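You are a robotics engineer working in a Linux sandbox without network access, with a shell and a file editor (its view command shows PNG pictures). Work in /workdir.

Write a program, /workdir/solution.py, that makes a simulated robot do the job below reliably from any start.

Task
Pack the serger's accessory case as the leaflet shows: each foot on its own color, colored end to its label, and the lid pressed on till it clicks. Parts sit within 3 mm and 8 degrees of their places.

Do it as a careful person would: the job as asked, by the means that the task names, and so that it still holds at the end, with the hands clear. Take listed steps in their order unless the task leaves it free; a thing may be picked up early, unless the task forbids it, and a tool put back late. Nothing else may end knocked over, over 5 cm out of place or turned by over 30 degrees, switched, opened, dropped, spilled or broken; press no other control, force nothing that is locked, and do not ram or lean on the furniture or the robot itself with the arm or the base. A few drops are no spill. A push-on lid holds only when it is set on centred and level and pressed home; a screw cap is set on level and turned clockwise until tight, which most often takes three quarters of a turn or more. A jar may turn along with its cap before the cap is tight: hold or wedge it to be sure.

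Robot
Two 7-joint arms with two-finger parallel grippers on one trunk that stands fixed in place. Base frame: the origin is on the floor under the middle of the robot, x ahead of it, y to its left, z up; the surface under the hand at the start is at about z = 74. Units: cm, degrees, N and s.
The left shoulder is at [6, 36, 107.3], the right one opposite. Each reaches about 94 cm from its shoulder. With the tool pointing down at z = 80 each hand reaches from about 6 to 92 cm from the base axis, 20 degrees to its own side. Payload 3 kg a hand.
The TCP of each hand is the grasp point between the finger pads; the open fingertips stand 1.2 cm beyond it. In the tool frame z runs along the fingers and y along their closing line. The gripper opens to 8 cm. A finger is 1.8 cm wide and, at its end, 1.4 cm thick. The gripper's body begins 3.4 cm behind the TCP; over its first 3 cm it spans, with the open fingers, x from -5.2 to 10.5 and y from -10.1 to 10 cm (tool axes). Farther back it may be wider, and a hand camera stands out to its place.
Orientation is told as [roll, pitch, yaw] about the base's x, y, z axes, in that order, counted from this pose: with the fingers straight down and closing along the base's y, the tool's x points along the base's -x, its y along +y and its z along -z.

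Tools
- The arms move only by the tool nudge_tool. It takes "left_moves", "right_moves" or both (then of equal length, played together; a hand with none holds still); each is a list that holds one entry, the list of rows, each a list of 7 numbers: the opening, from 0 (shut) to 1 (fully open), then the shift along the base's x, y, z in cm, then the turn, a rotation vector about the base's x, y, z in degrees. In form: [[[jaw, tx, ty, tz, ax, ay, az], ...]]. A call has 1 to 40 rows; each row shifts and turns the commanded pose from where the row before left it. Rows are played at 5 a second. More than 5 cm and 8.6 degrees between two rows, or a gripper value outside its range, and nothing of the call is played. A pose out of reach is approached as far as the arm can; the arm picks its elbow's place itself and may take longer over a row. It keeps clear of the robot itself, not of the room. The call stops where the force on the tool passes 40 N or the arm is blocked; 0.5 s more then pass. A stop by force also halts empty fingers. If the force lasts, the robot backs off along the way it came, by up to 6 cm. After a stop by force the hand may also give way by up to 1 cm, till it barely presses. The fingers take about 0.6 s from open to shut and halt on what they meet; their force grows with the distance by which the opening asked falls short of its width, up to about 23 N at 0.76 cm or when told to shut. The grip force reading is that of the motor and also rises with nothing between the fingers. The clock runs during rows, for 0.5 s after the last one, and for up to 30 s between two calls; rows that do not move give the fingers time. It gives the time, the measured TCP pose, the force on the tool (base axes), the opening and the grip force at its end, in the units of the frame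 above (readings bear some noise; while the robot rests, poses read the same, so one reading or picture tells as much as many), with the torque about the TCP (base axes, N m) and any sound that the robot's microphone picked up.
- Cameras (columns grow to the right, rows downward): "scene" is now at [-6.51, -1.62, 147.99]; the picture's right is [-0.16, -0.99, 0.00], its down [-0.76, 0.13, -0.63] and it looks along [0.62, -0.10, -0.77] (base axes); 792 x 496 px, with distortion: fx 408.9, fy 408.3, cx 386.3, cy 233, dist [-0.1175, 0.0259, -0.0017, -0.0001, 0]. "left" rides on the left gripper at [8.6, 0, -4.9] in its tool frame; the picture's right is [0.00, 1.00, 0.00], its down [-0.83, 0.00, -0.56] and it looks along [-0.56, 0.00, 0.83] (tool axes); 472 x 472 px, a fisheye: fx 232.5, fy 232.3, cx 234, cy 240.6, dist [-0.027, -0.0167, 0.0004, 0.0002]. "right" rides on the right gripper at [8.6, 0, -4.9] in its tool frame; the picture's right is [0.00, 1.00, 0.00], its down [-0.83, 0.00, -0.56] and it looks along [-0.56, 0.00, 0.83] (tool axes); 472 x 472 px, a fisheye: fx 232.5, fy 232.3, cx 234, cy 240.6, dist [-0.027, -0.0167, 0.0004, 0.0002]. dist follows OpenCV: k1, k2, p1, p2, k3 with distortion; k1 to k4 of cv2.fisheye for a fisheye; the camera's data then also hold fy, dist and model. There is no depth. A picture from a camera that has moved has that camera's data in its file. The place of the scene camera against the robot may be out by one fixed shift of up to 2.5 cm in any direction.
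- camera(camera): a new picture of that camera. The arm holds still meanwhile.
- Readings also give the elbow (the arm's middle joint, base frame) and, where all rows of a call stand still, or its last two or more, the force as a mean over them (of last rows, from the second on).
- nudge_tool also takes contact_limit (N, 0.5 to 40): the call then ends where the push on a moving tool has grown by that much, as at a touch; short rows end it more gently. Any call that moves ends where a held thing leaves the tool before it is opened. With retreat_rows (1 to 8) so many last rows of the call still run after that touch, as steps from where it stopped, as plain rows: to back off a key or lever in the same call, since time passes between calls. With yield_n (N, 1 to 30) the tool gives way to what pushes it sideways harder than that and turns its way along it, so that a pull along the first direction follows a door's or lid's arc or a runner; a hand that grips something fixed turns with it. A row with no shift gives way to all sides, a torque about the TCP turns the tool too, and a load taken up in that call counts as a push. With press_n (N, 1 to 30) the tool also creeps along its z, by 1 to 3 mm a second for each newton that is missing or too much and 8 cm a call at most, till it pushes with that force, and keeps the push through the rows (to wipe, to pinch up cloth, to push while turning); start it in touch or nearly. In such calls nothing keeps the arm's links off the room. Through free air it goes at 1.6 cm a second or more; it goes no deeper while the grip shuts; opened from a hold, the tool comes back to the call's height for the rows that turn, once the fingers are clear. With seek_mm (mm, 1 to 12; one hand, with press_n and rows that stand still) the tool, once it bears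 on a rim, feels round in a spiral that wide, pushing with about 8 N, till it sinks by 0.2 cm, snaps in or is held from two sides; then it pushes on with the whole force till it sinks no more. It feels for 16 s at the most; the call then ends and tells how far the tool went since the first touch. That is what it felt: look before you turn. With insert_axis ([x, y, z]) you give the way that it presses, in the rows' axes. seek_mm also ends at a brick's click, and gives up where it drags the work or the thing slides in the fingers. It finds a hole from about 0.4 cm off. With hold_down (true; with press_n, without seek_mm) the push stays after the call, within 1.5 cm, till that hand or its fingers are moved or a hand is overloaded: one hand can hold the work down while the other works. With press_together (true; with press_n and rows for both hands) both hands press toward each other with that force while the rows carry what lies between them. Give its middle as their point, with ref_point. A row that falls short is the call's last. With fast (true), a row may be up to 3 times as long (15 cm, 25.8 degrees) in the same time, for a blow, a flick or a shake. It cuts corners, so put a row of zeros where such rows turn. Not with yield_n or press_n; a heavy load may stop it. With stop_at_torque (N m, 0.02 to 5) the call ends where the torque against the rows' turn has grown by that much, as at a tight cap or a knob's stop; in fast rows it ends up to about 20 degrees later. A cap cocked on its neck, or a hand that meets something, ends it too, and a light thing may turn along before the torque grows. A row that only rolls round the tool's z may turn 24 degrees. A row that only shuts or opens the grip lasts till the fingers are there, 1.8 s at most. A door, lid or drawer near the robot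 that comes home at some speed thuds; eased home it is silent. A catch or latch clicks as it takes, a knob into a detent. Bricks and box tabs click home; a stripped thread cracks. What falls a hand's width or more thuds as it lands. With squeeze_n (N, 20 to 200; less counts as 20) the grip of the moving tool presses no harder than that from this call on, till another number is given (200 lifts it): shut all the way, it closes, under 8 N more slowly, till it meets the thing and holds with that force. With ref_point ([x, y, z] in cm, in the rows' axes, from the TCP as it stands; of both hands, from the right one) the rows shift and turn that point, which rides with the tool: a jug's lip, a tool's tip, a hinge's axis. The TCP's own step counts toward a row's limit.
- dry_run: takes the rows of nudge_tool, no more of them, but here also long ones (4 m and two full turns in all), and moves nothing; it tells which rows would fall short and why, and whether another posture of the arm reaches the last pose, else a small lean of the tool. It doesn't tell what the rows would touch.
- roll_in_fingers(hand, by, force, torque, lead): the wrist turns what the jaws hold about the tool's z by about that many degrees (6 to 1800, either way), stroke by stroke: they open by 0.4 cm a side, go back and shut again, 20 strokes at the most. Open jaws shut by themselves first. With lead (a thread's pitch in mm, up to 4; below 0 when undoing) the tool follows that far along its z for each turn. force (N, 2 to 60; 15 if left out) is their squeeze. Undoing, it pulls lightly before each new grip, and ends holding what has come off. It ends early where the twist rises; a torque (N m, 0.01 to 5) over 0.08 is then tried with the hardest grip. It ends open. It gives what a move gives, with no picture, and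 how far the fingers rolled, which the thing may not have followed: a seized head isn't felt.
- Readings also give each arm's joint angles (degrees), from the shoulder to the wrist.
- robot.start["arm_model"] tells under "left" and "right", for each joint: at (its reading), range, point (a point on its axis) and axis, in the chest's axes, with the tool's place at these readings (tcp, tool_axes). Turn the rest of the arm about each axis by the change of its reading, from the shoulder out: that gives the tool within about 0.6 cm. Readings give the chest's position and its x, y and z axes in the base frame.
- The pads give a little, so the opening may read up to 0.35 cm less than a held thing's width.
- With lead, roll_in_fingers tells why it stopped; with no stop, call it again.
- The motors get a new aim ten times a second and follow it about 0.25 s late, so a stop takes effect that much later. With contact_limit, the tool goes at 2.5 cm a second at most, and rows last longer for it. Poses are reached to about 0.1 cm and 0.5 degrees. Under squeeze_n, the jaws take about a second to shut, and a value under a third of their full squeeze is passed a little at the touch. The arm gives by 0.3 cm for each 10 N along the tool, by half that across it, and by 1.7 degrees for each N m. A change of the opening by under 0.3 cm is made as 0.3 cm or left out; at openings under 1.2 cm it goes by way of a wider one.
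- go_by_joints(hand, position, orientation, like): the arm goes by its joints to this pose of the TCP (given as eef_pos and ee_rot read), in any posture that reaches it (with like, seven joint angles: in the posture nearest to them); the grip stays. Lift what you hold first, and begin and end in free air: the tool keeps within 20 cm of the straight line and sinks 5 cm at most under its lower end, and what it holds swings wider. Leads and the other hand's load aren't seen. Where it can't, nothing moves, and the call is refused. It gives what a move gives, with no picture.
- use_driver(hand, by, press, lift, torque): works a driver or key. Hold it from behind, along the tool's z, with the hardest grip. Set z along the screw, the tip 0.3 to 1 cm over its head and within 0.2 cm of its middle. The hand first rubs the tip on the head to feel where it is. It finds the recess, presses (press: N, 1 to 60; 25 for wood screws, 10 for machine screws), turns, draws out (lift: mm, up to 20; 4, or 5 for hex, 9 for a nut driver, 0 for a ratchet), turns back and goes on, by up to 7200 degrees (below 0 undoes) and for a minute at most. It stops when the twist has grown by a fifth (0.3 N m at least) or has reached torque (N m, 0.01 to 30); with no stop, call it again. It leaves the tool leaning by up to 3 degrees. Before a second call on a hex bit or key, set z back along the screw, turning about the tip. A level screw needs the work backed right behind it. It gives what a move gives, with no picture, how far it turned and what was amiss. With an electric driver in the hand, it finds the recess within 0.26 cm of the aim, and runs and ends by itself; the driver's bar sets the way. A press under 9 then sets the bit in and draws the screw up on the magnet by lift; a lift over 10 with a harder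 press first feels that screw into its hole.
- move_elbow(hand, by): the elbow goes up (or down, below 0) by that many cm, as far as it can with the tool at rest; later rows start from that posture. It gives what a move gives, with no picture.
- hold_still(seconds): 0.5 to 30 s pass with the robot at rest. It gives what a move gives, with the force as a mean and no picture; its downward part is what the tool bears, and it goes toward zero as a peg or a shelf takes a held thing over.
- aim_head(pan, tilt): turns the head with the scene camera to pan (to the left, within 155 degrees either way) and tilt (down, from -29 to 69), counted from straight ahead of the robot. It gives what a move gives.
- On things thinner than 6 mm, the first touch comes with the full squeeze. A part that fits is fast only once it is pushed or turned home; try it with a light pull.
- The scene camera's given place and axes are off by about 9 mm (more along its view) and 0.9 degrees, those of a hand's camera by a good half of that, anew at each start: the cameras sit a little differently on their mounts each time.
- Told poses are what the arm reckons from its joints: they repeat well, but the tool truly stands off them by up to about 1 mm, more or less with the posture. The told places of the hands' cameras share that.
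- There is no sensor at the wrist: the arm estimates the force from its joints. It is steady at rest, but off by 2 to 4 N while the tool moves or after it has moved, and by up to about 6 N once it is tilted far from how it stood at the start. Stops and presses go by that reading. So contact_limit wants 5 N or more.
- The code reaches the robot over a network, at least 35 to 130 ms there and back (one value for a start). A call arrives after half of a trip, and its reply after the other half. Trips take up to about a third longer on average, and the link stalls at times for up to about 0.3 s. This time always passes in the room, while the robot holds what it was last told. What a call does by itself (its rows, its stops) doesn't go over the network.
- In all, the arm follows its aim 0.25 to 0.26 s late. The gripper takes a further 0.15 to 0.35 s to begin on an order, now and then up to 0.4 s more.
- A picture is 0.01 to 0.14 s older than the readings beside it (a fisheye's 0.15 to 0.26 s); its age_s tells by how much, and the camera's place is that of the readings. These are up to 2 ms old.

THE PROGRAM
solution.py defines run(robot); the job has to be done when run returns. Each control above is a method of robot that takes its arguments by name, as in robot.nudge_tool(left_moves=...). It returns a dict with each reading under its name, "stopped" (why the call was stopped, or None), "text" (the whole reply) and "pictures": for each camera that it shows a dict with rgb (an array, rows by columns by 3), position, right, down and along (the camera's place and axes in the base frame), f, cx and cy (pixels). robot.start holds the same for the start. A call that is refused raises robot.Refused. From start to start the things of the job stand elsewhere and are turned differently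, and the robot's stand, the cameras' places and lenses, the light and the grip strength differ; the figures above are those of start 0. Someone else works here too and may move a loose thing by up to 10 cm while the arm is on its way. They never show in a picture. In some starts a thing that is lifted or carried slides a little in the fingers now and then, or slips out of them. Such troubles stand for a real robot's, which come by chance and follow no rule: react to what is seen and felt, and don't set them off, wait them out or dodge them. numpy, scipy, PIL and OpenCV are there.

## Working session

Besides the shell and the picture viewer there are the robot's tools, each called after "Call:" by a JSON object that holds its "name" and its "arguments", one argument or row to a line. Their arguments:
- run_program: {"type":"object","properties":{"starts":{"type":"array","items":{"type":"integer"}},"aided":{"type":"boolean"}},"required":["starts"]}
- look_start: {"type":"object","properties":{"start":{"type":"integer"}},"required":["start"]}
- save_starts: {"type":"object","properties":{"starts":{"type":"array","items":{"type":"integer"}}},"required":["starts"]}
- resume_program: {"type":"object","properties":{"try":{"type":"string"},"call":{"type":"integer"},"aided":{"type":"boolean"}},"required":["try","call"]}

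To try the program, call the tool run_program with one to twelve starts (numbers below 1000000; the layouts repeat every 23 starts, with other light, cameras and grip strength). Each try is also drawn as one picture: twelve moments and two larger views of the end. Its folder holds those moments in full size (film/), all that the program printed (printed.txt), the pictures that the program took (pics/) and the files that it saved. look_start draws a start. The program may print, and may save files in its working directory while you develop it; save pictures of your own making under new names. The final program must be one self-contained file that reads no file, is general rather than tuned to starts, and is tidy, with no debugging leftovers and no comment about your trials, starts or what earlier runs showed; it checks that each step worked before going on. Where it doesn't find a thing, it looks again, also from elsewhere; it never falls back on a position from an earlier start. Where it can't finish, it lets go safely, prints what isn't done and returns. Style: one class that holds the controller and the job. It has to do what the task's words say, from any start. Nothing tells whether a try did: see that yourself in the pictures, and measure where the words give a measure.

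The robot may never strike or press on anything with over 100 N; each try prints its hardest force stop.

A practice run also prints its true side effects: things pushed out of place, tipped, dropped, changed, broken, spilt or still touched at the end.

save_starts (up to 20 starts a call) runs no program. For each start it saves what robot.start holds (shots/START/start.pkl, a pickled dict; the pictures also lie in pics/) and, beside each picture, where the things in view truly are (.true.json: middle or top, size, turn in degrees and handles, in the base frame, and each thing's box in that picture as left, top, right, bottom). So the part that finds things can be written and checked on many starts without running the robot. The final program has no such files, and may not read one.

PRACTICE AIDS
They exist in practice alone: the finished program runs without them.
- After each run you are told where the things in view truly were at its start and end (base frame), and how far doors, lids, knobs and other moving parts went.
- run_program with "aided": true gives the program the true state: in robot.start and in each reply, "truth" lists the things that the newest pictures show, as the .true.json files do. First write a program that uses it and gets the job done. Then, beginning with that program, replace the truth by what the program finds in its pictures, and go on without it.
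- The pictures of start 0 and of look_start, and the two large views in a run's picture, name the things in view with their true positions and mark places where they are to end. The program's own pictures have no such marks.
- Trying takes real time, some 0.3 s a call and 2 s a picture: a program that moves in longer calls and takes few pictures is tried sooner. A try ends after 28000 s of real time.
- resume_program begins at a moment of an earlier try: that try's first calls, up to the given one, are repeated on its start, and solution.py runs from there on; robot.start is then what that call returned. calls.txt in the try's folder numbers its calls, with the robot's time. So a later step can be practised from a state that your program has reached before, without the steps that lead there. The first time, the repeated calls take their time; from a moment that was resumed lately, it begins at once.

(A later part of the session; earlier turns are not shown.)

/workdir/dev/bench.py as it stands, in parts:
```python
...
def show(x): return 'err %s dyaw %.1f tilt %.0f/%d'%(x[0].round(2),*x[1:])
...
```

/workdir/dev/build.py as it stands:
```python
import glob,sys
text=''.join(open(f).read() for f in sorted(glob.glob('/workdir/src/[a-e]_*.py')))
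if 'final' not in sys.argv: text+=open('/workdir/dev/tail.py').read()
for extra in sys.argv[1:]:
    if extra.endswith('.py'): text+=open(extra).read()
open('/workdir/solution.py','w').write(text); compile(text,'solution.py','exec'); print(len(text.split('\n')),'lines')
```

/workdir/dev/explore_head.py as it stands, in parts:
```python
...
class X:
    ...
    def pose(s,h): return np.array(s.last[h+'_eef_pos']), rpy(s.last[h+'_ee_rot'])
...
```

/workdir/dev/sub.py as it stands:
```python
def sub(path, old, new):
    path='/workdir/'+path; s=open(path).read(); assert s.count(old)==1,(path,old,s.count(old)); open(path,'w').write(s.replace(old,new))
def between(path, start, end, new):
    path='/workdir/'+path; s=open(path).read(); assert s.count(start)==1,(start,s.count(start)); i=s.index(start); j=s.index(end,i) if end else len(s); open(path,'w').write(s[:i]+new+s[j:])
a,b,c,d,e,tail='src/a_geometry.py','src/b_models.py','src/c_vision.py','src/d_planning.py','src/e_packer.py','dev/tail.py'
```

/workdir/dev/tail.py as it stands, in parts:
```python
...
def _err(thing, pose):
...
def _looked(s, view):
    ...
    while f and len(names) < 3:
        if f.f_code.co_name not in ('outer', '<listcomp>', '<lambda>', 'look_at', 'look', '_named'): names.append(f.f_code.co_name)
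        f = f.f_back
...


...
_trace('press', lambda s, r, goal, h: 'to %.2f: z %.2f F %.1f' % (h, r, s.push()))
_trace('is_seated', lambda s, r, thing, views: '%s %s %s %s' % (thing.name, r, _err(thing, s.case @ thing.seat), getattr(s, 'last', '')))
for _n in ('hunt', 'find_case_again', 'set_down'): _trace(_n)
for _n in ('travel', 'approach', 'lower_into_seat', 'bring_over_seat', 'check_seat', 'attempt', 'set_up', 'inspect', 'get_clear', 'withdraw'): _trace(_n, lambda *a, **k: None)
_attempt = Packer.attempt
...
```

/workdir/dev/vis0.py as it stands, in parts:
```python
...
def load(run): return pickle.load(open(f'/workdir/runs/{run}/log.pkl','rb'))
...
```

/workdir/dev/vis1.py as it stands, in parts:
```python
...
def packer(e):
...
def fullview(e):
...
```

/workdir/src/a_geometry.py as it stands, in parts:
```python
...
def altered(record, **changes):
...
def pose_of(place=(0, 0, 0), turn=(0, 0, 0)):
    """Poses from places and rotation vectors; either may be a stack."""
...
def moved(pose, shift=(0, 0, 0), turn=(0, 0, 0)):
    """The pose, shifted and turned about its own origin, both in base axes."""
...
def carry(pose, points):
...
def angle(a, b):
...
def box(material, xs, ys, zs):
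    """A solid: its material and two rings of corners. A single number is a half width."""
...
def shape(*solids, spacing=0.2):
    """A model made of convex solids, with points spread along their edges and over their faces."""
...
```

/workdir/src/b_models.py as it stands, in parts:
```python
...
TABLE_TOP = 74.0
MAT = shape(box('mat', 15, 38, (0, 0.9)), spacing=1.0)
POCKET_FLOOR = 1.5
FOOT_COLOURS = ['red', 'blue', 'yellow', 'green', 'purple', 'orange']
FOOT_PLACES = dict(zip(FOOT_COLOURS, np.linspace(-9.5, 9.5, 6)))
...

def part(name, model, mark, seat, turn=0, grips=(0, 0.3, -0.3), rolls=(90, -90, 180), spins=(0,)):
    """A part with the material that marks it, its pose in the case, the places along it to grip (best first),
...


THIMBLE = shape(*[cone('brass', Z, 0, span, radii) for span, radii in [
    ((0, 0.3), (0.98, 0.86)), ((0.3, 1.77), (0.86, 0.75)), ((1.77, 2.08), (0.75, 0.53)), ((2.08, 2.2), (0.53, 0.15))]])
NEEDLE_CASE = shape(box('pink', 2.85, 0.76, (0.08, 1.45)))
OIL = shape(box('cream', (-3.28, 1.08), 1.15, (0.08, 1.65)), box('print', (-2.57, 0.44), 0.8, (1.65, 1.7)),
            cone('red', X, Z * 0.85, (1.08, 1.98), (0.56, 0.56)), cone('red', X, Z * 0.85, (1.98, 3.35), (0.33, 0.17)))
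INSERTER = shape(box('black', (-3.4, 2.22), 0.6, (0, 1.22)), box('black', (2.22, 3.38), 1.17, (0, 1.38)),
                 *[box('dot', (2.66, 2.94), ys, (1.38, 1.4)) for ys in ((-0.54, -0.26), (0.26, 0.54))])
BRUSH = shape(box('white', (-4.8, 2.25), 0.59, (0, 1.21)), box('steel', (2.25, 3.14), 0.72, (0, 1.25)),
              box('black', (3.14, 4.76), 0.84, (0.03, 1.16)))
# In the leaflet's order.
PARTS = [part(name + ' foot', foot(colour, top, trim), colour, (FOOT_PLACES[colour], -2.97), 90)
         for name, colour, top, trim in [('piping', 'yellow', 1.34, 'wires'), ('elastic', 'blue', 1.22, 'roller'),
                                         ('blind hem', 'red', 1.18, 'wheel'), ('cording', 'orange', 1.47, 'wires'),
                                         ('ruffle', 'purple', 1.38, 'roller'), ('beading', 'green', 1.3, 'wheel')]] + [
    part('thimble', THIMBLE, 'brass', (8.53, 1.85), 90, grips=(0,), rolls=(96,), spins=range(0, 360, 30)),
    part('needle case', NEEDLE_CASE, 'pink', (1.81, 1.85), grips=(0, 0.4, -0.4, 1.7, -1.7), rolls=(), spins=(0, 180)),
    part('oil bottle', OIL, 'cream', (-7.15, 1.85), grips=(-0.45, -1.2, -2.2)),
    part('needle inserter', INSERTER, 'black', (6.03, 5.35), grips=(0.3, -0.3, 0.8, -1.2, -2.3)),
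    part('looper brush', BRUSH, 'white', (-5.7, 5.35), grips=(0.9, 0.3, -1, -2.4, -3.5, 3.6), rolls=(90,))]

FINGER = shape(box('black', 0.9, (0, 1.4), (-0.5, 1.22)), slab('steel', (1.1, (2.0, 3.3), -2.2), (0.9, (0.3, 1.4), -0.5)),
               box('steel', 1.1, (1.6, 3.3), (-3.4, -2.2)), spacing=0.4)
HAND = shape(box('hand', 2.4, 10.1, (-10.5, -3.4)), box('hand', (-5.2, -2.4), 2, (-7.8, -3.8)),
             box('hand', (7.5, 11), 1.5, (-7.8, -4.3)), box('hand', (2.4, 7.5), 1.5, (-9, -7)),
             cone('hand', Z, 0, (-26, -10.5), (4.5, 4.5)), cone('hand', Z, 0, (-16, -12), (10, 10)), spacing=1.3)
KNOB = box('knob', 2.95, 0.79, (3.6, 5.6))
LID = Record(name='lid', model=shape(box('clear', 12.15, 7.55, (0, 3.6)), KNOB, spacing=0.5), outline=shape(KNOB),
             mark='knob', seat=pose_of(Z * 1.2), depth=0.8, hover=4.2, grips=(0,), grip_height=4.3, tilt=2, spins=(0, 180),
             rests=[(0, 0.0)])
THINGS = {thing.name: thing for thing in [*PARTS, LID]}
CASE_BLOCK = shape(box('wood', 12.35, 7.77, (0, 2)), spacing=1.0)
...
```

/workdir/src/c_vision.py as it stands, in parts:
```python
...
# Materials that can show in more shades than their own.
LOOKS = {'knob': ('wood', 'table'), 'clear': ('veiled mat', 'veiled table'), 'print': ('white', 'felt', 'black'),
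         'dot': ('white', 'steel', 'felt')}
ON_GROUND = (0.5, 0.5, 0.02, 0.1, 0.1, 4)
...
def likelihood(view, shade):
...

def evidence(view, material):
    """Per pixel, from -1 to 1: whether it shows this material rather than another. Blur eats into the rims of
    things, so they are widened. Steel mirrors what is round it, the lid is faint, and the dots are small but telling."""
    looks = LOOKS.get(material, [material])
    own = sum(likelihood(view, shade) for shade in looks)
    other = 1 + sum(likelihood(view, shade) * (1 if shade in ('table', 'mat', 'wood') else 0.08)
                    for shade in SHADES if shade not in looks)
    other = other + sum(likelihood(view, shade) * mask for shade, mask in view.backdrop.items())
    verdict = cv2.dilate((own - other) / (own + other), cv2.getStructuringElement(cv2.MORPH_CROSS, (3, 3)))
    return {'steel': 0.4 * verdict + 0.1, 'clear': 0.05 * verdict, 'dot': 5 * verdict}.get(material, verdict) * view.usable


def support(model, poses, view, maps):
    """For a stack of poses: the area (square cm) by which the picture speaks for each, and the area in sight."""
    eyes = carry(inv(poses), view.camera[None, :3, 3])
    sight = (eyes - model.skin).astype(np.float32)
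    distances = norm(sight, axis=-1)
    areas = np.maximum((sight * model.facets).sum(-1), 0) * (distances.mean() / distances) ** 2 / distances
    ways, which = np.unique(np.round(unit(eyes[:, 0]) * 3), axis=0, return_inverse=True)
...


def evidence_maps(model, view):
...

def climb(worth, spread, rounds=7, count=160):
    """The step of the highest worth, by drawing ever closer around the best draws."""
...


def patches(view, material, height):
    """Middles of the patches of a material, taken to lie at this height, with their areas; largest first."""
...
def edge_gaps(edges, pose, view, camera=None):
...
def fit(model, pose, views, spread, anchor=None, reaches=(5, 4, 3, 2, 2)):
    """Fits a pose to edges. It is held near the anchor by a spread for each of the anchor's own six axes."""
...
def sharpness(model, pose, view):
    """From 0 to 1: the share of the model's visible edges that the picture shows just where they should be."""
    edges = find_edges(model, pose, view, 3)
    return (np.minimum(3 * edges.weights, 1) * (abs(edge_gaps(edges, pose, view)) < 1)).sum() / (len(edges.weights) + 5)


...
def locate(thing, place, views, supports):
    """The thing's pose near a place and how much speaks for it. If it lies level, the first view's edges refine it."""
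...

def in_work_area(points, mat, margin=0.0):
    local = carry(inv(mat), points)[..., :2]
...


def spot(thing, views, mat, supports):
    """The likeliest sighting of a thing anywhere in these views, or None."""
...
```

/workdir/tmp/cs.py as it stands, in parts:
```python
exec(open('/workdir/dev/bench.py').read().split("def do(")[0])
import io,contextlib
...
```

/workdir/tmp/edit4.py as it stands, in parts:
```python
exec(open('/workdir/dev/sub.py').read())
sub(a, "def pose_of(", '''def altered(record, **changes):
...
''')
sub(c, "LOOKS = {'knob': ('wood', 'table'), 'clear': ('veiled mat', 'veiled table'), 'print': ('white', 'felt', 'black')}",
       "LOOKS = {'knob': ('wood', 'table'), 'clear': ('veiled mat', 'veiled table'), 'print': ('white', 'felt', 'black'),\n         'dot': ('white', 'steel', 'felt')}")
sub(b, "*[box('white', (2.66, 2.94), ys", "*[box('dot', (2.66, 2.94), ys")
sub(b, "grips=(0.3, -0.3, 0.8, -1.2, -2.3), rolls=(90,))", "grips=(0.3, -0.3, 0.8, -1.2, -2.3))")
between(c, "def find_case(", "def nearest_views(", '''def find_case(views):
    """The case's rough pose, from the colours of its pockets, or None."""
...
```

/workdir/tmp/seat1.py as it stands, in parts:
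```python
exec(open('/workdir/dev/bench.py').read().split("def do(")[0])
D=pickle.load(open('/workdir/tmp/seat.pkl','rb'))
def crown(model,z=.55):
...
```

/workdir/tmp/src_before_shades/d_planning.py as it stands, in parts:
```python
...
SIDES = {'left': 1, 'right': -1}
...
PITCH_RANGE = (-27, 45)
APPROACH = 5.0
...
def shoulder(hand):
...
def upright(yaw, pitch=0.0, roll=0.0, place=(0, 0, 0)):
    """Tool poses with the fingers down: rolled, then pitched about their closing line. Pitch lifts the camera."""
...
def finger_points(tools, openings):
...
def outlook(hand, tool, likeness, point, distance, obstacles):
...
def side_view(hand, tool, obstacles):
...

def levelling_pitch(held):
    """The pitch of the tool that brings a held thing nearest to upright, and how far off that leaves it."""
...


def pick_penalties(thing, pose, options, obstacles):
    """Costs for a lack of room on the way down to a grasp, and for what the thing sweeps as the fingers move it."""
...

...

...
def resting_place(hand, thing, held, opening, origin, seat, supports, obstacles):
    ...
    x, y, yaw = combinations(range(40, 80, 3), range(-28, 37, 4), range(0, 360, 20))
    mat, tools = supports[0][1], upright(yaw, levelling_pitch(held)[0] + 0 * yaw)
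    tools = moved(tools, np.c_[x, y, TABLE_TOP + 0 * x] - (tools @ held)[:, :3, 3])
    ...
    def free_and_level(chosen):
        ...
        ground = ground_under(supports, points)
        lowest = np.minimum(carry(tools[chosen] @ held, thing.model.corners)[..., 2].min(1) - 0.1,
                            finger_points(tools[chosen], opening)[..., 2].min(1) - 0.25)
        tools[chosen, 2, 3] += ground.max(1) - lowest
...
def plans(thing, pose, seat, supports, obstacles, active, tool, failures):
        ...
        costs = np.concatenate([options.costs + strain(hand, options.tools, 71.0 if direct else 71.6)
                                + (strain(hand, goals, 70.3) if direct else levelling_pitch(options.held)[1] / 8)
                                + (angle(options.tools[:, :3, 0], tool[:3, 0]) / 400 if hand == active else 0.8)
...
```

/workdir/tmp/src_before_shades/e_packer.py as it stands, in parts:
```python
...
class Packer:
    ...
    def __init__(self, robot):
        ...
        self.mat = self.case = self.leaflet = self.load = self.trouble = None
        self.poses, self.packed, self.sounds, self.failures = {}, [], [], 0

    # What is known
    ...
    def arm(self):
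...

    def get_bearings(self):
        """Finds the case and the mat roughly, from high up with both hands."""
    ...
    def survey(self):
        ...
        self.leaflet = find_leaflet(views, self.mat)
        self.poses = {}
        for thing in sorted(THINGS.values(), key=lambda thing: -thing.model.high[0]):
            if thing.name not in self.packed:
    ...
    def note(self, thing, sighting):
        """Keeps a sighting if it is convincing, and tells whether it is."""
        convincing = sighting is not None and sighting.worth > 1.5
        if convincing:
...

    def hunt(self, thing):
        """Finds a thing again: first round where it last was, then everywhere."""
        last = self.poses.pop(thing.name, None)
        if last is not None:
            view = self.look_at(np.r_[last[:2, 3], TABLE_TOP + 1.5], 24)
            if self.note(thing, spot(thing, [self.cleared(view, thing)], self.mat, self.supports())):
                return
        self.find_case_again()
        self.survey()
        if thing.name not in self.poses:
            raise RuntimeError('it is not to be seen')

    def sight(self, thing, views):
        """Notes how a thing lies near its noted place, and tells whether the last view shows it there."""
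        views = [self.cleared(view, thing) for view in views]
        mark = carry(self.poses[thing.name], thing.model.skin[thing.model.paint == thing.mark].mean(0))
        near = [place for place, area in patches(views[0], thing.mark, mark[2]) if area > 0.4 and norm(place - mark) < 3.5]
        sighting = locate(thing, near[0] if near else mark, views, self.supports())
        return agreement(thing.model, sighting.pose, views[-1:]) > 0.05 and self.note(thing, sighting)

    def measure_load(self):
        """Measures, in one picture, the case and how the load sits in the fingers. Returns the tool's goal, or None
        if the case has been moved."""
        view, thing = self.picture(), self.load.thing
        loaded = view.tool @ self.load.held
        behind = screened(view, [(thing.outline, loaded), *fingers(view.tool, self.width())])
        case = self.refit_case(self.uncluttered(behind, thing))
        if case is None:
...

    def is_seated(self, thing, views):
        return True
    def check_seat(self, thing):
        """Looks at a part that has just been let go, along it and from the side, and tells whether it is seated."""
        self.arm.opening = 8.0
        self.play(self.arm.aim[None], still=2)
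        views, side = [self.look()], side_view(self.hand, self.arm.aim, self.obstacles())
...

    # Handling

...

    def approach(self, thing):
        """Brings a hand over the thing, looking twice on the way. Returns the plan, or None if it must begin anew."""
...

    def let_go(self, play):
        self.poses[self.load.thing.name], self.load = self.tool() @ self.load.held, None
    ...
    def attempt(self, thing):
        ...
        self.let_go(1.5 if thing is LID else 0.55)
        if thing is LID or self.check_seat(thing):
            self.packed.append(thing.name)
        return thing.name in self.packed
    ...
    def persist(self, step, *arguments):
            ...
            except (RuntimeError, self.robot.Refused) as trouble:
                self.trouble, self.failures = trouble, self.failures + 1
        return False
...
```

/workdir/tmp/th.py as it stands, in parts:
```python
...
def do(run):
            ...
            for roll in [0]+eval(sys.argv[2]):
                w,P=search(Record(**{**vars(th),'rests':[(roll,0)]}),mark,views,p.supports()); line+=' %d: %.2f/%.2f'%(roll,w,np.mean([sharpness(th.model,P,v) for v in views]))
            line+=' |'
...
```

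View /workdir/tmp/ev.png

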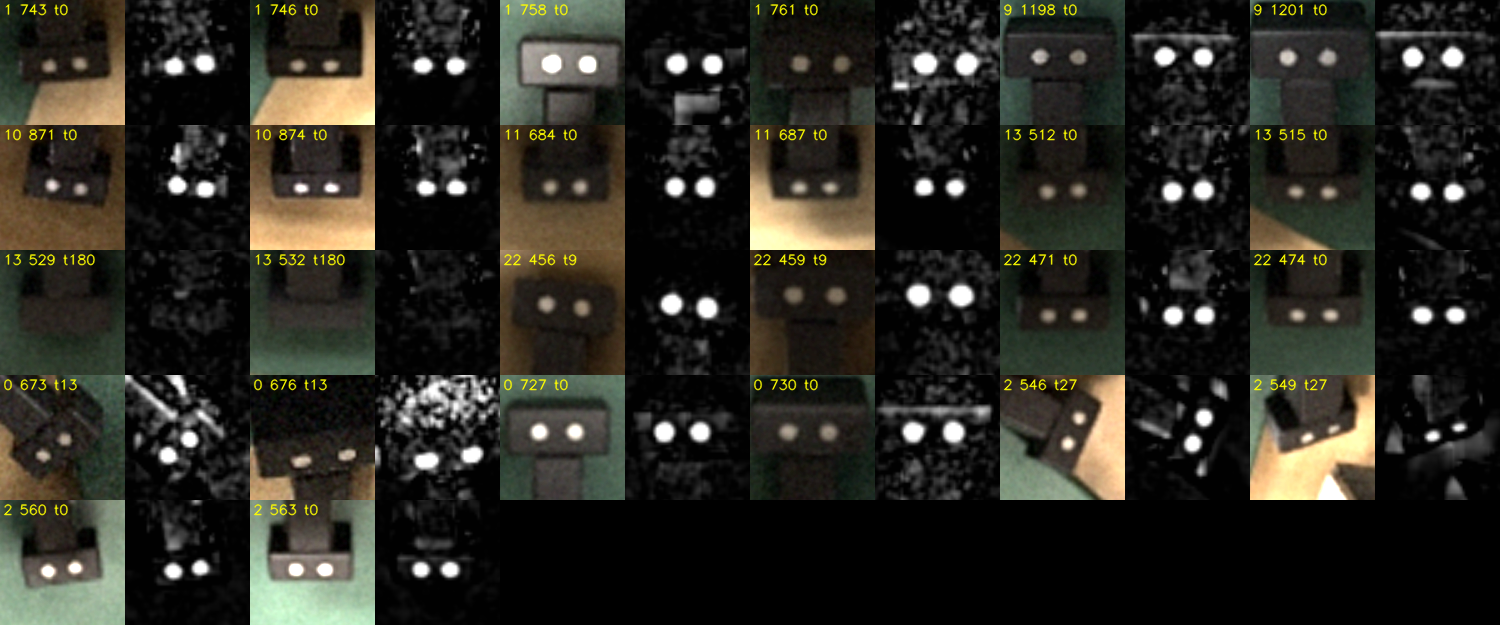

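```bash
cd /workdir && cat > tmp/edit5.py <<'EOF'
exec(open('/workdir/dev/sub.py').read())
# vision
sub(c, ", 'print': ('white', 'felt', 'black'),\n         'dot': ('white', 'steel', 'felt')}", ", 'print': ('white', 'felt', 'black')}")
between(c, "def evidence(", "def support(", '''def evidence(view, material):
    """Per pixel, from -1 to 1: whether it shows this material rather than another. Blur eats into the rims of things,
    so these are widened. Steel mirrors what is round it and the lid is faint, so they count less; bright dots are
    small but telling, and count more."""
    if material == 'dot':
        verdict = np.minimum(cv2.morphologyEx(view.colour[..., 2], cv2.MORPH_TOPHAT, np.ones((9, 9))) / 0.35 - 1, 1)
    else:
        looks = LOOKS.get(material, [material])
        own = sum(likelihood(view, shade) for shade in looks)
        other = 1 + sum(likelihood(view, shade) * (1 if shade in ('table', 'mat', 'wood') else 0.08)
                        for shade in SHADES if shade not in looks)
        other = other + sum(likelihood(view, shade) * mask for shade, mask in view.backdrop.items())
        verdict = (own - other) / (own + other)
    verdict = cv2.dilate(verdict, cv2.getStructuringElement(cv2.MORPH_CROSS, (3, 3)))
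    return {'steel': 0.4 * verdict + 0.1, 'clear': 0.05 * verdict, 'dot': 5 * verdict}.get(material, verdict) * view.usable


''')
sub(c, "def in_work_area(", '''def fit_at_seat(thing, seat, views):
    """Fits a part to the edges at its seat, starting from each way in which it may lie in it or be caught on its rim.
    Tells the best pose, how sharp that is, and how far the part's top is from where it should be."""
    model, above_rim = thing.model, thing.model.edges[:, 2] > thing.depth + 0.05
    crown, tip = altered(model, edges=model.edges[above_rim], tangents=model.tangents[above_rim]), 14 / model.high[0]
    ways = [((0.35, 0, 0.25), -tip * Y), ((0.45, 0, 0.5), 0 * Y), ((0, 0.3, 0.3), 20 * X), ((0, 0.45, 0.5), 42 * X)]
    starts = [pose_of(np.multiply(shift, (side, side, 1)), side * turn) for shift, turn in ways for side in (1, -1)]
    poses = [fit(crown, seat @ start, views, (0.2, 0.2, 0.15, 5, 3, 3), reaches=(4, 3, 2, 2)) for start in [np.eye(4), *starts]]
    scores = [np.mean([sharpness(crown, pose, view) for view in views]) for pose in poses]
    best = np.argmax(scores + 0.02 * (np.arange(len(poses)) == 0))
    return Record(pose=poses[best], sharpness=scores[best],
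                  miss=norm(carry(poses[best], crown.edges) - carry(seat, crown.edges), axis=1).max())


def in_work_area(''')
sub(c, "(np.minimum(3 * edges.weights, 1) * (abs(edge_gaps(edges, pose, view)) < 1)).sum() / (len(edges.weights) + 5)",
       "np.minimum(2.5 * edges.weights, 1) @ np.exp(-(edge_gaps(edges, pose, view) / 0.9) ** 2) / (len(edges.weights) + 3)")
# models
between(b, "def part(", "THIMBLE =", '''def part(name, model, mark, seat, turn=0, grips=(0, 0.3, -0.3), rests=((90, 0.3), (-90, 0.3), (180, 1.0)), spins=(0,)):
    """A part with the material that marks it, its pose in the case, the places along it to grip (best first), the other
    ways that it can lie (each a roll and the doubt about it), and the turns after which it looks the same."""
    return Record(name=name, model=model, outline=model, mark=mark, seat=pose_of((*seat, POCKET_FLOOR), Z * turn),
                  depth=0.5, hover=3.2, grips=grips, grip_height=0.75, tilt=12, spins=spins, rests=[(0, 0.0), *rests],
                  least_worth=1.5)


''')
sub(b, "rolls=(96,)", "rests=[(96, -0.25)]")
sub(b, "rolls=(), spins", "rests=[], spins")
sub(b, "grips=(0.3, -0.3, 0.8, -1.2, -2.3))", "grips=(0.3, -0.3, 0.8, -1.2, -2.3),\n         rests=[(90, 0.3), (-90, 0.3), (180, 0.2)])")
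sub(b, "rolls=(90,))]", "rests=[(90, 0.3)])]")
sub(b, "             rests=[(0, 0.0)])\nTHINGS", "             rests=[(0, 0.0)], least_worth=15)\nTHINGS")
# planning
between(d, "def levelling_pitch(", "def pick_penalties(", '''def levelling(held):
    """The tool's pitch and roll that bring a held thing nearest to upright, and how far off that leaves it. A rolled
    hand cannot get down to the ground, so roll is only used where it gains much."""
    up = held[..., :3, 2]
    pitch = np.clip(np.degrees(np.arctan2(up[..., 0], -up[..., 2])), *PITCH_RANGE)
    pitched = (upright(0.0, pitch) @ held)[..., :3, 2]
    roll = np.where((abs(pitched[..., 1]) > 0.8), np.sign(pitched[..., 1]) * 42, 0)
    return Record(pitch=pitch, roll=roll, tilt=angle((upright(0.0, pitch, roll) @ held)[..., :3, 2], Z))


''')
sub(d, "    mat, tools = supports[0][1], upright(yaw, levelling_pitch(held)[0] + 0 * yaw)", "    level = levelling(held)\n    mat, tools = supports[0][1], upright(yaw, level.pitch, level.roll)")
sub(d, '''        lowest = np.minimum(carry(tools[chosen] @ held, thing.model.corners)[..., 2].min(1) - 0.1,
                            finger_points(tools[chosen], opening)[..., 2].min(1) - 0.25)''', '''        lowest = np.min([carry(tools[chosen] @ held, thing.model.corners)[..., 2].min(1) - 0.1,
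                         finger_points(tools[chosen], opening)[..., 2].min(1) - 0.25,
                         carry(tools[chosen], HAND.corners)[..., 2].min(1) - 0.8], 0)''')
sub(d, "levelling_pitch(options.held)[1] / 8", "levelling(options.held).tilt / 8")
# packer
sub(e, "self.poses, self.packed, self.sounds, self.failures = {}, [], [], 0", "self.poses, self.packed, self.sounds, self.failures = {}, [], [], 0\n        self.at_seat, self.on_side = set(), set()")
sub(e, "sighting.worth > 1.5", "sighting.worth > thing.least_worth")
between(e, "    def hunt(", "    def measure_load(", '''    def hunt(self, thing):
        """Finds a thing again: first round where it last was, then everywhere. A part that is nowhere to be seen can
        only be in its own pocket, where its colour does not stand out."""
        last = self.poses.pop(thing.name, None)
        if last is not None:
            view = self.look_at(np.r_[last[:2, 3], TABLE_TOP + 1.5], 24)
            if self.note(thing, spot(thing, [self.cleared(view, thing)], self.mat, self.supports())):
                return
        self.find_case_again()
        self.survey()
        if thing.name not in self.poses:
            if thing is LID:
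                raise RuntimeError('the lid is not to be seen')
            self.poses[thing.name] = moved(self.case @ thing.seat, 0.3 * Z)
            self.at_seat.add(thing.name)

    def sight(self, thing, views):
        """Notes how a thing lies near its noted place, and tells whether the last view shows it there."""
        views = [self.cleared(view, thing) for view in views]
        mark = carry(self.poses[thing.name], thing.model.skin[thing.model.paint == thing.mark].mean(0))
        near = [place for place, area in patches(views[0], thing.mark, mark[2]) if area > 0.4 and norm(place - mark) < 3.5]
        sighting = locate(altered(thing, rests=[(90, 0)]) if thing.name in self.on_side else thing,
                          near[0] if near else mark, views, self.supports())
        last, _ = support(thing.model, sighting.pose[None], views[-1], evidence_maps(thing.model, views[-1]))
        return last[0] > thing.least_worth / 3 and self.note(thing, sighting)

''')
between(e, "    def is_seated(", "    # Handling", '''    def look_two_ways(self):
        """Views from where the hand is and, if there is room, from a quarter turn round."""
        self.arm.opening = 8.0
        self.play(self.arm.aim[None], still=1)
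        views, side = [self.look()], side_view(self.hand, self.arm.aim, self.obstacles())
        if side is not None:
            self.travel(side, still=2)
            views.append(self.look())
        return views

    def aligned(self, views):
        """The views with their cameras set right by the case that they show."""
        cases = [self.refit_case(self.uncluttered(view)) for view in views]
        if any(case is None for case in cases):
            raise RuntimeError('the case has been moved')
        return [altered(view, camera=self.case @ inv(case) @ view.camera) for view, case in zip(views, cases)]

    def is_seated(self, thing, views):
        """Tells whether a part is seen in its seat; if not, notes how it lies there."""
        found = fit_at_seat(thing, self.case @ thing.seat, views)
        self.last = found
        if found.sharpness > 0.4 and found.miss < 0.38:
            return True
        self.poses[thing.name] = found.pose
        if found.sharpness > 0.4:
            self.at_seat.add(thing.name)
        return False

    def inspect(self):
        """Looks into both halves of the case and takes any part that is not seated off the list of packed ones."""
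        for x in (-6, 6):
            self.look_at(carry(self.case, (x, 0, 2)), 15)
            views = self.aligned(self.look_two_ways())
            self.packed = [name for name in self.packed
                           if THINGS[name].seat[0, 3] * x < 0 or self.is_seated(THINGS[name], views)]
        return True

''')
EOF
python3 tmp/edit5.py; grep -n "look_at\|agreement" src/*.py
```

```text
src/c_vision.py:143:def agreement(model, pose, views):
src/e_packer.py:139:    def look_at(self, point, distance, grasp=None):
src/e_packer.py:191:        views = [self.look_at(place, 24) for place in places[::1 if self.hand == 'right' else -1]]
src/e_packer.py:208:            view = self.look_at(self.case[:3, 3], distance)
src/e_packer.py:228:            view = self.look_at(np.r_[last[:2, 3], TABLE_TOP + 1.5], 24)
src/e_packer.py:293:            self.look_at(carry(self.case, (x, 0, 2)), 15)
src/e_packer.py:314:        views.append(self.look_at(carry(self.poses[thing.name], Z * thing.grip_height), 15, plan and plan.grasp))
```

```bash
cd /workdir && cat > tmp/edit6.py <<'EOF'
exec(open('/workdir/dev/sub.py').read())
between(e, "    def look_at(", "    def get_bearings(", '''    def face(self, point, distance, grasp=None):
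        """Turns a camera on a point. It does so from a pose like the grasp, if one is given, so that the camera's errors
        cancel when the thing is put down; otherwise with whichever hand has it easier."""
        if not self.load:
            if grasp is None and (norm((point - shoulder(self.hand))[:2]) > 80 or point[1] * SIDES[self.hand] < -12):
                self.use(min(SIDES, key=lambda hand: norm(point - shoulder(hand))))
            self.arm.opening = 8.0
        like, likeness = (self.arm.aim, 1) if grasp is None else (grasp, 3)
        goal = outlook(self.hand, like, likeness, point, distance + 4 * bool(self.load), self.obstacles())
        if goal is None:
            raise RuntimeError('there is no view of it')
        self.travel(goal, still=1 if distance > 20 else 3)

    def look_at(self, point, distance):
        self.face(point, distance)
        return self.look()

    def look_two_ways(self):
        """Views from where the hand is and, if there is room, from a quarter turn round."""
        views, side = [self.look()], side_view(self.hand, self.arm.aim, self.obstacles())
        if side is not None:
            self.travel(side, still=2)
            views.append(self.look())
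        return views

''')
s=open('/workdir/'+e).read(); i=s.rindex("    def look_two_ways("); j=s.index("    def aligned("); open('/workdir/'+e,'w').write(s[:i]+s[j:])
sub(e, "            self.look_at(carry(self.case, (x, 0, 2)), 15)\n", "            self.face(carry(self.case, (x, 0, 2)), 15)\n")
sub(e, "packed ones.\"\"\"\n        for x in", "packed ones.\"\"\"\n        self.take_stock()\n        for x in")
sub(e, "        self.poses = {}\n        for thing in sorted", "        self.poses, self.at_seat = {}, set()\n        for thing in sorted")
sub(e, "self.at_seat, self.on_side = set(), set()", "self.at_seat, self.on_side, self.upset = set(), set(), False")
sub(e, "    def hunt(", '''    def take_stock(self):
        """After a failed step, makes sure of the case's place, and now and then of everything else."""
        if self.upset:
            self.find_case_again()
            if self.failures % 3 == 2:
                self.survey()
            self.upset = False

    def hunt(''')
between(e, "    def approach(", "    def let_go(", '''    def hover(self, plan, still=0):
        if plan is None:
            raise RuntimeError('there is no way to grip it')
        self.arm.opening = plan.opening
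        self.travel(backed_off(plan.grasp, APPROACH), still)
        return plan

    def approach(self, thing):
        """Brings a hand over the thing, looking thrice on the way. Returns the plan, or None if it must begin anew."""
        plan = self.choose_plan(thing)
        if thing.name in self.at_seat:
            self.at_seat.remove(thing.name)
            return self.hover(plan)
        self.face(carry(self.poses[thing.name], Z * thing.grip_height), 15, plan and plan.grasp)
        views, hand = self.look_two_ways(), self.hand
        for last in (False, True):
            if not self.sight(thing, views):
                return self.hunt(thing)
            plan = self.choose_plan(thing)
            if self.hand != hand:
                return None
            self.hover(plan, still=0 if last else 3)
            if not last:
                views.append(self.look())
        return plan

    def pick(self, plan):
        if not self.glide(plan.grasp, still=3, contact_limit=10):
            raise RuntimeError('the fingers met something')
        thing, held = plan.thing, inv(self.tool()) @ plan.grasp @ plan.held
        held[:3, :3], held[1, 3] = plan.held[:3, :3], plan.held[1, 3]
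        self.set_jaws(0)
        missed = self.width() < 0.6 or plan.direct and abs(self.width() - plan.width) > 0.45
        # The needle case looks alike from all sides; only its width tells that it lies on the wrong one.
        if plan.direct and thing.model is NEEDLE_CASE and not missed and self.width() < 1.47:
            self.on_side.add(thing.name)
        elif not missed:
            self.load = Record(thing=thing, held=held)
            self.on_side.discard(thing.name)
            return self.rise(APPROACH)
        self.set_jaws(plan.opening)
        raise RuntimeError('it does not sit in the fingers as it should')

''')
sub(e, '''is seated."""
        plan = self.approach(thing)''', '''is seated."""
        self.take_stock()
        plan = self.approach(thing)''')
sub(e, '''        if thing is LID or self.check_seat(thing):
''', '''        self.set_jaws(8)
        if thing is LID or self.is_seated(thing, self.aligned(self.look_two_ways())):
''')
sub(e, "self.trouble, self.failures = trouble, self.failures + 1", "self.trouble, self.failures, self.upset = trouble, self.failures + 1, True")
sub(e, "        self.survey()\n        return True\n\n    def pack", "        self.survey()\n        self.upset = False\n        return True\n\n    def pack")
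between(c, "def agreement(", "def climb(", "")
sub(tail, "'look_at', 'look', '_named'", "'look_at', 'look', 'look_two_ways', '_named'")
sub(tail, "_err(thing, s.case @ thing.seat), getattr(s, 'last', '')))", "_err(thing, s.case @ thing.seat), 'sharp %.2f miss %.2f' % (s.last.sharpness, s.last.miss)))")
sub(tail, "'bring_over_seat', 'check_seat', ", "'bring_over_seat', 'aligned', 'take_stock', ")
EOF
python3 tmp/edit6.py; cat >> dev/vis1.py <<'EOF'
def agreement(model, pose, views):
    total, area = np.sum([support(model, pose[None], view, evidence_maps(model, view)) for view in views], (0, 2))
    return total / (area + 1)
EOF
cat > tmp/seat2.py <<'EOF'
exec(open('/workdir/dev/bench.py').read().split("def do(")[0])
D=pickle.load(open('/workdir/tmp/seat.pkl','rb'))
def do(item):
    run,g,x=item; th=THINGS[g[0]['thing']]; p=packer(g[0]); views=p.aligned([fullview(e) for e in g])
    f=fit_at_seat(th,p.case@th.seat,views); out=[('good' if x[3]==0 and abs(x[0][2])<.2 else 'bad',th.name,f.sharpness,f.miss,run,g[0]['call'])]
    k=[t.name for t in PARTS].index(th.name)
    nxt=[t for t in PARTS[k+1:] if norm((t.seat-th.seat)[:3,3])<9][:1]
    for t in nxt:
        f=fit_at_seat(t,p.case@t.seat,views); out.append(('empty',t.name,f.sharpness,f.miss,run,g[0]['call']))
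    return out
with Pool(2) as p: R=sum(p.map(do,D),[])
for c in ('good','bad','empty'):
    print(c)
    for n in THINGS:
        r=[x for x in R if x[0]==c and x[1]==n]
        if r: print('  %-15s'%n,' '.join('%.2f/%.2f'%x[2:4] for x in r))
EOF
python3 dev/build.py; export OMP_NUM_THREADS=1; python3 tmp/seat2.py; python3 tmp/th.py "needle inserter" "[180,90,-90]" | sed 's/\/0\.[0-9]*//g'
```

```text
1522 lines
good
  piping foot     0.54/0.23 0.50/0.16 0.52/0.19 0.56/0.17 0.57/0.20 0.52/0.15 0.52/0.20
  elastic foot    0.52/0.16 0.52/0.19 0.55/0.22 0.56/0.16 0.51/0.17
  blind hem foot  0.60/0.17 0.62/0.17 0.57/0.26 0.56/0.20 0.58/0.21
  cording foot    0.58/0.15 0.65/0.08 0.60/0.20 0.55/0.23 0.56/0.23
  ruffle foot     0.47/0.19 0.52/0.24 0.48/0.14 0.58/0.14
  beading foot    0.55/0.33 0.60/0.22 0.59/0.19 0.57/0.19
  thimble         0.62/0.08 0.65/0.11 0.62/0.06 0.55/0.16 0.67/0.08 0.70/0.38 0.72/0.07
  needle case     0.75/0.08 0.75/0.16 0.75/0.08 0.76/0.07 0.78/0.11 0.73/0.09 0.78/0.09
  oil bottle      0.66/0.10 0.63/0.14 0.62/0.06 0.59/0.14 0.55/0.08 0.61/0.06 0.61/0.11 0.61/0.09
  needle inserter 0.64/0.17 0.56/0.14
  looper brush    0.52/0.24 0.57/0.22 0.62/0.17 0.55/0.23 0.62/0.13 0.53/0.20 0.53/0.17 0.57/0.21
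bad
  piping foot     0.52/0.30
  elastic foot    0.59/0.75 0.58/0.76 0.58/0.70 0.49/0.75 0.51/0.77
  blind hem foot  0.41/0.93 0.61/0.84 0.60/0.70 0.64/0.68
  cording foot    0.51/0.81 0.39/0.68
  ruffle foot     0.55/0.65 0.45/0.53
  beading foot    0.55/0.72 0.59/0.88 0.47/0.71 0.62/0.78
  thimble         0.48/0.17 0.33/0.10 0.49/0.57
  needle case     0.75/0.75 0.65/0.17 0.64/0.18
  oil bottle      0.59/0.89
  needle inserter 0.57/0.71 0.45/0.79 0.41/0.57 0.51/0.88
  looper brush    0.52/0.89 0.67/0.54 0.59/0.68
empty
  elastic foot    0.31/0.76 0.34/1.09 0.31/0.88 0.34/0.69 0.30/0.45 0.32/1.02 0.30/1.02 0.27/0.45
  blind hem foot  0.34/1.24 0.32/0.45 0.29/0.58 0.30/0.59 0.32/0.56 0.29/0.43 0.28/0.35 0.29/0.91 0.31/0.89 0.32/0.44
  ruffle foot     0.29/0.36 0.40/0.66 0.28/1.08 0.31/0.65 0.30/0.43 0.26/0.21 0.29/1.09
  beading foot    0.29/0.43 0.28/1.17 0.30/1.02 0.29/0.40 0.32/1.06 0.26/1.17
  thimble         0.30/0.25 0.30/1.10 0.27/0.35 0.29/1.09 0.34/0.49 0.32/0.25 0.30/0.42 0.29/0.95
  needle case     0.44/1.03 0.47/1.03 0.42/1.00 0.53/0.63 0.46/1.12 0.49/1.12 0.55/0.96 0.43/0.60 0.45/0.82 0.46/0.43
  oil bottle      0.28/0.22 0.28/0.52 0.30/0.17 0.27/0.17 0.27/1.01 0.28/1.69 0.31/0.89 0.29/0.84 0.31/0.71 0.33/1.42 0.25/0.21 0.28/0.17 0.27/0.12 0.31/1.32 0.27/1.53 0.37/1.49 0.30/0.92 0.27/0.43 0.26/0.14
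  looper brush    0.53/1.23 0.39/0.87 0.50/1.17 0.50/1.09 0.46/0.99 0.45/1.34 0.48/1.07 0.46/1.20 0.37/0.89
start1 743 tilt 0 0: 9.64 180: 8.58 90: 8.14 -90: 8.32 | 0: 8.59 180: 8.15 90: 7.27 -90: 7.35 |
start1 758 tilt 0 0: 9.91 180: 9.31 90: 8.18 -90: 7.92 | 0: 9.57 180: 9.24 90: 8.26 -90: 8.22 |


start9 1198 tilt 0 0: 9.39 180: 9.18 90: 7.61 -90: 7.53 | 0: 8.68 180: 8.46 90: 6.92 -90: 6.80 |
start10 871 tilt 0 0: 7.83 180: 7.02 90: 5.66 -90: 6.19 | 0: 7.17 180: 6.44 90: 5.24 -90: 5.52 |
start11 684 tilt 0 0: 9.40 180: 8.74 90: 7.27 -90: 7.40 | 0: 8.52 180: 7.96 90: 6.43 -90: 6.61 |
start13 512 tilt 0 0: 9.25 180: 9.59 90: 8.11 -90: 8.98 | 0: 8.97 180: 9.27 90: 8.02 -90: 8.51 |
start13 529 tilt 180 0: 9.74 180: 10.30 90: 9.67 -90: 10.27 | 0: 9.36 180: 10.02 90: 9.19 -90: 9.63 |
start22 456 tilt 9 0: 9.94 180: 8.82 90: 8.72 -90: 8.32 | 0: 8.95 180: 8.40 90: 7.53 -90: 7.44 |
start22 471 tilt 0 0: 9.71 180: 9.28 90: 8.00 -90: 8.30 | 0: 9.54 180: 8.96 90: 7.38 -90: 7.98 |
```

```bash
cd /workdir && cat > tmp/edit7.py <<'EOF'
exec(open('/workdir/dev/sub.py').read())
sub(c, "        verdict = np.minimum(cv2.morphologyEx(view.colour[..., 2], cv2.MORPH_TOPHAT, np.ones((9, 9))) / 0.35 - 1, 1)\n",
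"        contrast = cv2.morphologyEx(view.colour[..., 2], cv2.MORPH_TOPHAT, np.ones((9, 9)))\n        verdict = np.clip(cv2.dilate(contrast, np.ones((4, 4))) / 0.25 - 2, -1, 1)\n")
sub(b, "(180, 0.2)]", "(180, 0.3)]")
sub(e, "found.miss < 0.38", "found.miss < 0.43")
between(e, "        missed = self.width() < 0.6", "    def let_go(", '''        missed = self.width() < 0.6 or plan.direct and abs(self.width() - plan.width) > 0.45
        if plan.direct and not missed and not thing.upright_widths[0] < self.width() < thing.upright_widths[1]:
            self.on_side.add(thing.name)
        elif not missed:
            self.load = Record(thing=thing, held=held)
            self.on_side.discard(thing.name)
            return self.rise(APPROACH)
        self.set_jaws(plan.opening)
        raise RuntimeError('it does not sit in the fingers as it should')

''')
between(b, "def part(", "THIMBLE =", '''def part(name, model, mark, seat, turn=0, **special):
    """A part with the material that marks it and its pose in the case. Its grips are places along it, best first; its
    rests are the rolls at which it can lie, each with the doubt about it; its spins are turns that leave it alike.
    Where a part on its side looks much the same, the jaws' reading tells the two apart."""
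    usual = Record(name=name, model=model, outline=model, mark=mark, seat=pose_of((*seat, POCKET_FLOOR), Z * turn),
                   depth=0.5, hover=3.2, grips=(0, 0.3, -0.3), grip_height=0.75, tilt=12, spins=(0,), least_worth=1.5,
                   rests=[(0, 0), (90, 0.3), (-90, 0.3), (180, 1)], upright_widths=(0, 8))
    return altered(usual, **special)


''')
between(b, "    part('thimble'", "\nFINGER =", '''    part('thimble', THIMBLE, 'brass', (8.53, 1.85), 90, grips=(0,), spins=range(0, 360, 30), rests=[(0, 0), (96, -0.25)],
         upright_widths=(0, 1.71)),
    part('needle case', NEEDLE_CASE, 'pink', (1.81, 1.85), grips=(0, 0.4, -0.4, 1.7, -1.7), spins=(0, 180),
         rests=[(0, 0), (90, 9)], upright_widths=(1.47, 8)),
    part('oil bottle', OIL, 'cream', (-7.15, 1.85), grips=(-0.45, -1.2, -2.2)),
    part('needle inserter', INSERTER, 'black', (6.03, 5.35), grips=(0.3, -0.3, 0.8, -1.2, -2.3),
         rests=[(0, 0), (90, 0.3), (-90, 0.3), (180, 0.3)]),
    part('looper brush', BRUSH, 'white', (-5.7, 5.35), grips=(0.9, 0.3, -1, -2.4, -3.5, 3.6), rests=[(0, 0), (90, 0.3)])]
''')
between(b, "LID = Record(", "THINGS =", '''LID = part('lid', shape(box('clear', 12.15, 7.55, (0, 3.6)), KNOB, spacing=0.5), 'knob', (0, 0, 1.2), outline=shape(KNOB),
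           depth=0.8, hover=4.2, grips=(0,), grip_height=4.3, tilt=2, spins=(0, 180), least_worth=15, rests=[(0, 0)])
''')
sub(b, "seat=pose_of((*seat, POCKET_FLOOR), Z * turn)", "seat=pose_of(seat, Z * turn)")
s=open('/workdir/'+b).read()
for old in ("(8.53, 1.85)","(1.81, 1.85)","(-7.15, 1.85)","(6.03, 5.35)","(-5.7, 5.35)","(FOOT_PLACES[colour], -2.97)"):
    assert s.count(old)==1; s=s.replace(old,old[:-1]+", 1.5)")
s=s.replace("POCKET_FLOOR = 1.5\n","")
open('/workdir/'+b,'w').write(s)
sub(e, "altered(thing, rests=[(90, 0)])", "altered(thing, rests=[(thing.rests[1][0], 0)])")
EOF
python3 tmp/edit7.py; python3 dev/build.py; export OMP_NUM_THREADS=1; python3 tmp/th.py "needle inserter" "[180,90,-90]" | sed 's/\/0\.[0-9]*//g'; python3 dev/bench.py -a 017_start1 017_start10 017_start11 017_start22 | cut -c1-420
```

```text
1524 lines
start1 743 tilt 0 0: 9.69 180: 8.58 90: 8.17 -90: 8.26 | 0: 8.57 180: 8.15 90: 7.25 -90: 7.37 |
start1 758 tilt 0 0: 9.95 180: 9.31 90: 8.17 -90: 7.97 | 0: 9.82 180: 9.24 90: 8.26 -90: 8.25 |


start9 1198 tilt 0 0: 9.53 180: 9.18 90: 7.61 -90: 7.54 | 0: 8.69 180: 8.46 90: 6.94 -90: 6.75 |
start10 871 tilt 0 0: 7.84 180: 7.02 90: 5.65 -90: 6.18 | 0: 7.19 180: 6.44 90: 5.20 -90: 5.51 |
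start11 684 tilt 0 0: 9.36 180: 8.74 90: 7.28 -90: 7.62 | 0: 8.52 180: 7.96 90: 6.43 -90: 6.62 |
start13 512 tilt 0 0: 9.57 180: 9.59 90: 8.26 -90: 8.89 | 0: 9.23 180: 9.27 90: 8.05 -90: 8.52 |
start13 529 tilt 180 0: 9.45 180: 10.30 90: 9.65 -90: 10.20 | 0: 8.84 180: 10.02 90: 9.22 -90: 9.62 |
start22 456 tilt 9 0: 9.97 180: 8.82 90: 8.66 -90: 8.28 | 0: 8.97 180: 8.40 90: 7.58 -90: 7.40 |
start22 471 tilt 0 0: 9.74 180: 9.28 90: 7.80 -90: 8.33 | 0: 9.48 180: 8.96 90: 7.29 -90: 8.03 |
017_start1 call 36 mat [66.  -9.1] leaflet [ 94.2 -18.7] [93.9, -18.5, 87.3]
   looper brush w 10.7 err [ 0.32 -0.01 -0.08] dyaw 0.5 tilt 0/0
   oil bottle w -1.8 err [-24.19 -20.01   0.05] dyaw 80.7 tilt 0/0
   cording foot w 2.5 err [ 0.05  0.19 -0.03] dyaw -11.1 tilt 0/0
   ruffle foot w 4.7 err [0.03 0.03 0.29] dyaw -4.7 tilt 10/18
   lid 27.2/0.08 [6.4/-0.00]; looper b 10.7/0.69; needle i 9.1/0.74 [-2.0/-0.52]; oil bott -1.8/-0.89; needle c 10.7/0.89 [-2.2/-0.84]; piping f 2.1/0.10 [-1.3/-0.47]; elastic  4.2/0.53 [0.5/0.06]; blind he 4.0/0.44 [0.0/-0.05]; cording  2.5/0.31; ruffle f 4.7/0.51; beading  4.7/0.41 [-0.9/-0.05]; thimble 2.2/0.48 [-1.1/-0.41] (79s)
017_start1 call 107 mat [66.  -9.1] leaflet [ 94.2 -18.6] [93.9, -18.5, 87.3]
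   lid w 25.0 err [-0.56 -0.26 -0.  ] dyaw 0.7 tilt 0/0
   needle inserter w 9.2 err [0.15 0.01 0.16] dyaw 0.0 tilt 7/0
   oil bottle w -0.8 err [19.76  9.62  1.7 ] dyaw -50.8 tilt 90/0
   piping foot w -1.1 err [ 2.89 -4.66  1.72] dyaw -10.3 tilt 90/7
   cording foot w 2.4 err [ 0.1   0.15 -0.03] dyaw -14.0 tilt 0/0
   lid 25.0/0.08; looper b 10.8/0.70 [-1.0/-0.55]; needle i 9.2/0.75; oil bott -0.8/-0.90; needle c 10.7/0.89 [-2.0/-0.83]; piping f -1.1/-0.35; elastic  4.1/0.52 [0.6/0.08]; blind he 4.1/0.44 [0.3/0.06]; cording  2.4/0.32; ruffle f 4.8/0.55; beading  4.7/0.42 [-1.8/-0.50]; thimble 2.2/0.55 [-1.0/-0.39] (63s)
017_start10 call 36 mat [71.2 -4.1] leaflet [99.2 -3.4] [98.7, -3.3, 87.3]
   elastic foot w 5.2 err [ 0.3   0.05 -0.01] dyaw -0.2 tilt 0/0
   lid 27.5/0.08 [-18.0/-0.06]; looper b 9.8/0.61 [-2.0/-0.17]; needle i 8.4/0.73 [-1.5/-0.44]; oil bott 12.1/0.84 [-0.9/-0.15]; needle c 10.8/0.90; piping f 3.1/0.32 [-0.3/-0.10]; elastic  5.2/0.51; blind he 2.8/0.36; cording  4.0/0.51 [-2.0/-0.41]; ruffle f 4.7/0.53; beading  4.1/0.39; thimble 2.6/0.64 [-0.7/-0.48] (74s)
017_start10 call 113 mat [71.2 -4.1] leaflet [99.2 -3.5] [98.7, -3.3, 87.3]
   elastic foot w 1.5 err [-4.53  9.69 -1.84] dyaw 1.0 tilt 0/23
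   cording foot w 4.6 err [ 0.05 -0.03  0.14] dyaw -2.2 tilt 7/0
   ruffle foot w 2.9 err [ 2.21  0.16 -0.11] dyaw 172.9 tilt 11/0
   lid 31.2/0.09 [7.1/0.00]; looper b 10.2/0.51 [-0.7/-0.72]; needle i 7.6/0.68 [-0.2/-0.11]; oil bott 10.6/0.74 [-0.4/-0.11]; needle c 9.8/0.87; elastic  1.5/0.15; blind he 3.8/0.39; cording  4.6/0.51; ruffle f 2.9/0.42; beading  4.1/0.31; thimble 2.9/0.65 [0.1/-0.36] (63s)
017_start11 call 36 mat [66.2 -4.1] leaflet [94.5 -9. ] [94.2, -8.7, 87.3]
   oil bottle w -2.7 err [33.88 36.79  4.51] dyaw 7.5 tilt 104/0
   elastic foot w 4.5 err [-0.19 -0.33  0.01] dyaw -0.5 tilt 0/0
   cording foot w 5.0 err [0.02 0.16 0.17] dyaw -0.3 tilt 8/0
   lid 32.0/0.08 [8.6/-0.00]; looper b 11.4/0.66 [-3.8/-0.28]; needle i 6.7/0.52 [-3.6/-0.50]; oil bott -2.7/-0.74; needle c 10.4/0.87 [-4.3/-0.80]; piping f 3.9/0.29 [-0.3/0.07]; elastic  4.5/0.40; blind he 3.6/0.39 [-0.0/-0.07]; cording  5.0/0.53; ruffle f 4.5/0.46; beading  3.9/0.40 [-2.1/-0.24]; thimble 2.4/0.46 [-0.2/-0.87] (70s)
017_start11 call 122 mat [66.2 -4.1] leaflet [94.5 -8.9] [94.2, -8.7, 87.3]
   oil bottle w -2.5 err [36.8  33.17  4.67] dyaw 11.9 tilt 43/0
   elastic foot w 1.3 err [-23.04  14.7   -1.8 ] dyaw -45.9 tilt 0/8
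   blind hem foot w 1.7 err [-0.04  0.2   0.06] dyaw -5.0 tilt 0/0
   cording foot w 4.7 err [-0.04  0.14  0.18] dyaw -1.5 tilt 9/0
   ruffle foot w 4.4 err [ 0.32  0.03 -0.02] dyaw -0.8 tilt 0/0
   lid 32.1/0.08 [11.2/0.01]; looper b 11.7/0.68 [-0.2/-0.15]; needle i 6.6/0.58 [-3.2/-0.55]; oil bott -2.5/-0.78; needle c 9.6/0.81 [-8.2/-0.95]; elastic  1.3/0.11; blind he 1.7/0.35; cording  4.7/0.49; ruffle f 4.4/0.45; beading  3.5/0.36 [-2.5/-0.33]; thimble 2.4/0.46 [0.2/-0.01] (59s)
017_start22 call 36 mat [66.1  6. ] leaflet [94.5  1.7] [94.0, 1.8, 87.3]
   needle inserter w 6.1 err [-0.46 -0.14  0.11] dyaw 0.7 tilt 175/9
   beading foot w 3.7 err [ 0.02 -0.24  0.3 ] dyaw -1.4 tilt 8/15
   lid 31.6/0.08 [6.8/0.02]; looper b 9.9/0.61 [-1.2/-0.40]; needle i 6.1/0.56; oil bott 9.9/0.62 [-1.5/-0.45]; needle c 10.6/0.90; piping f 3.7/0.39 [-0.3/-0.13]; elastic  4.4/0.48 [1.0/0.06]; blind he 3.4/0.28; cording  4.0/0.37 [-2.3/-0.40]; ruffle f 5.4/0.57; beading  3.7/0.42; thimble 2.4/0.48 [-0.2/-0.51] (65s)
017_start22 call 200 mat [66.2  6. ] leaflet [94.3  1.8] [94.0, 1.8, 87.3]
   needle inserter w -0.5 err [-62.73  27.3    0.34] dyaw 71.2 tilt 0/9
   ruffle foot NONE
   thimble w 2.5 err [ 0.05  0.39 -0.06] dyaw 0.0 tilt 0/0
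   lid 31.4/0.08 [10.4/0.05]; looper b 9.7/0.60 [-0.6/-0.93]; needle i -0.5/-0.43; oil bott 10.4/0.69 [-2.3/-0.70]; needle c 10.0/0.88; beading  3.1/0.38 [-2.9/-0.41]; thimble 2.5/0.43 (49s)
```

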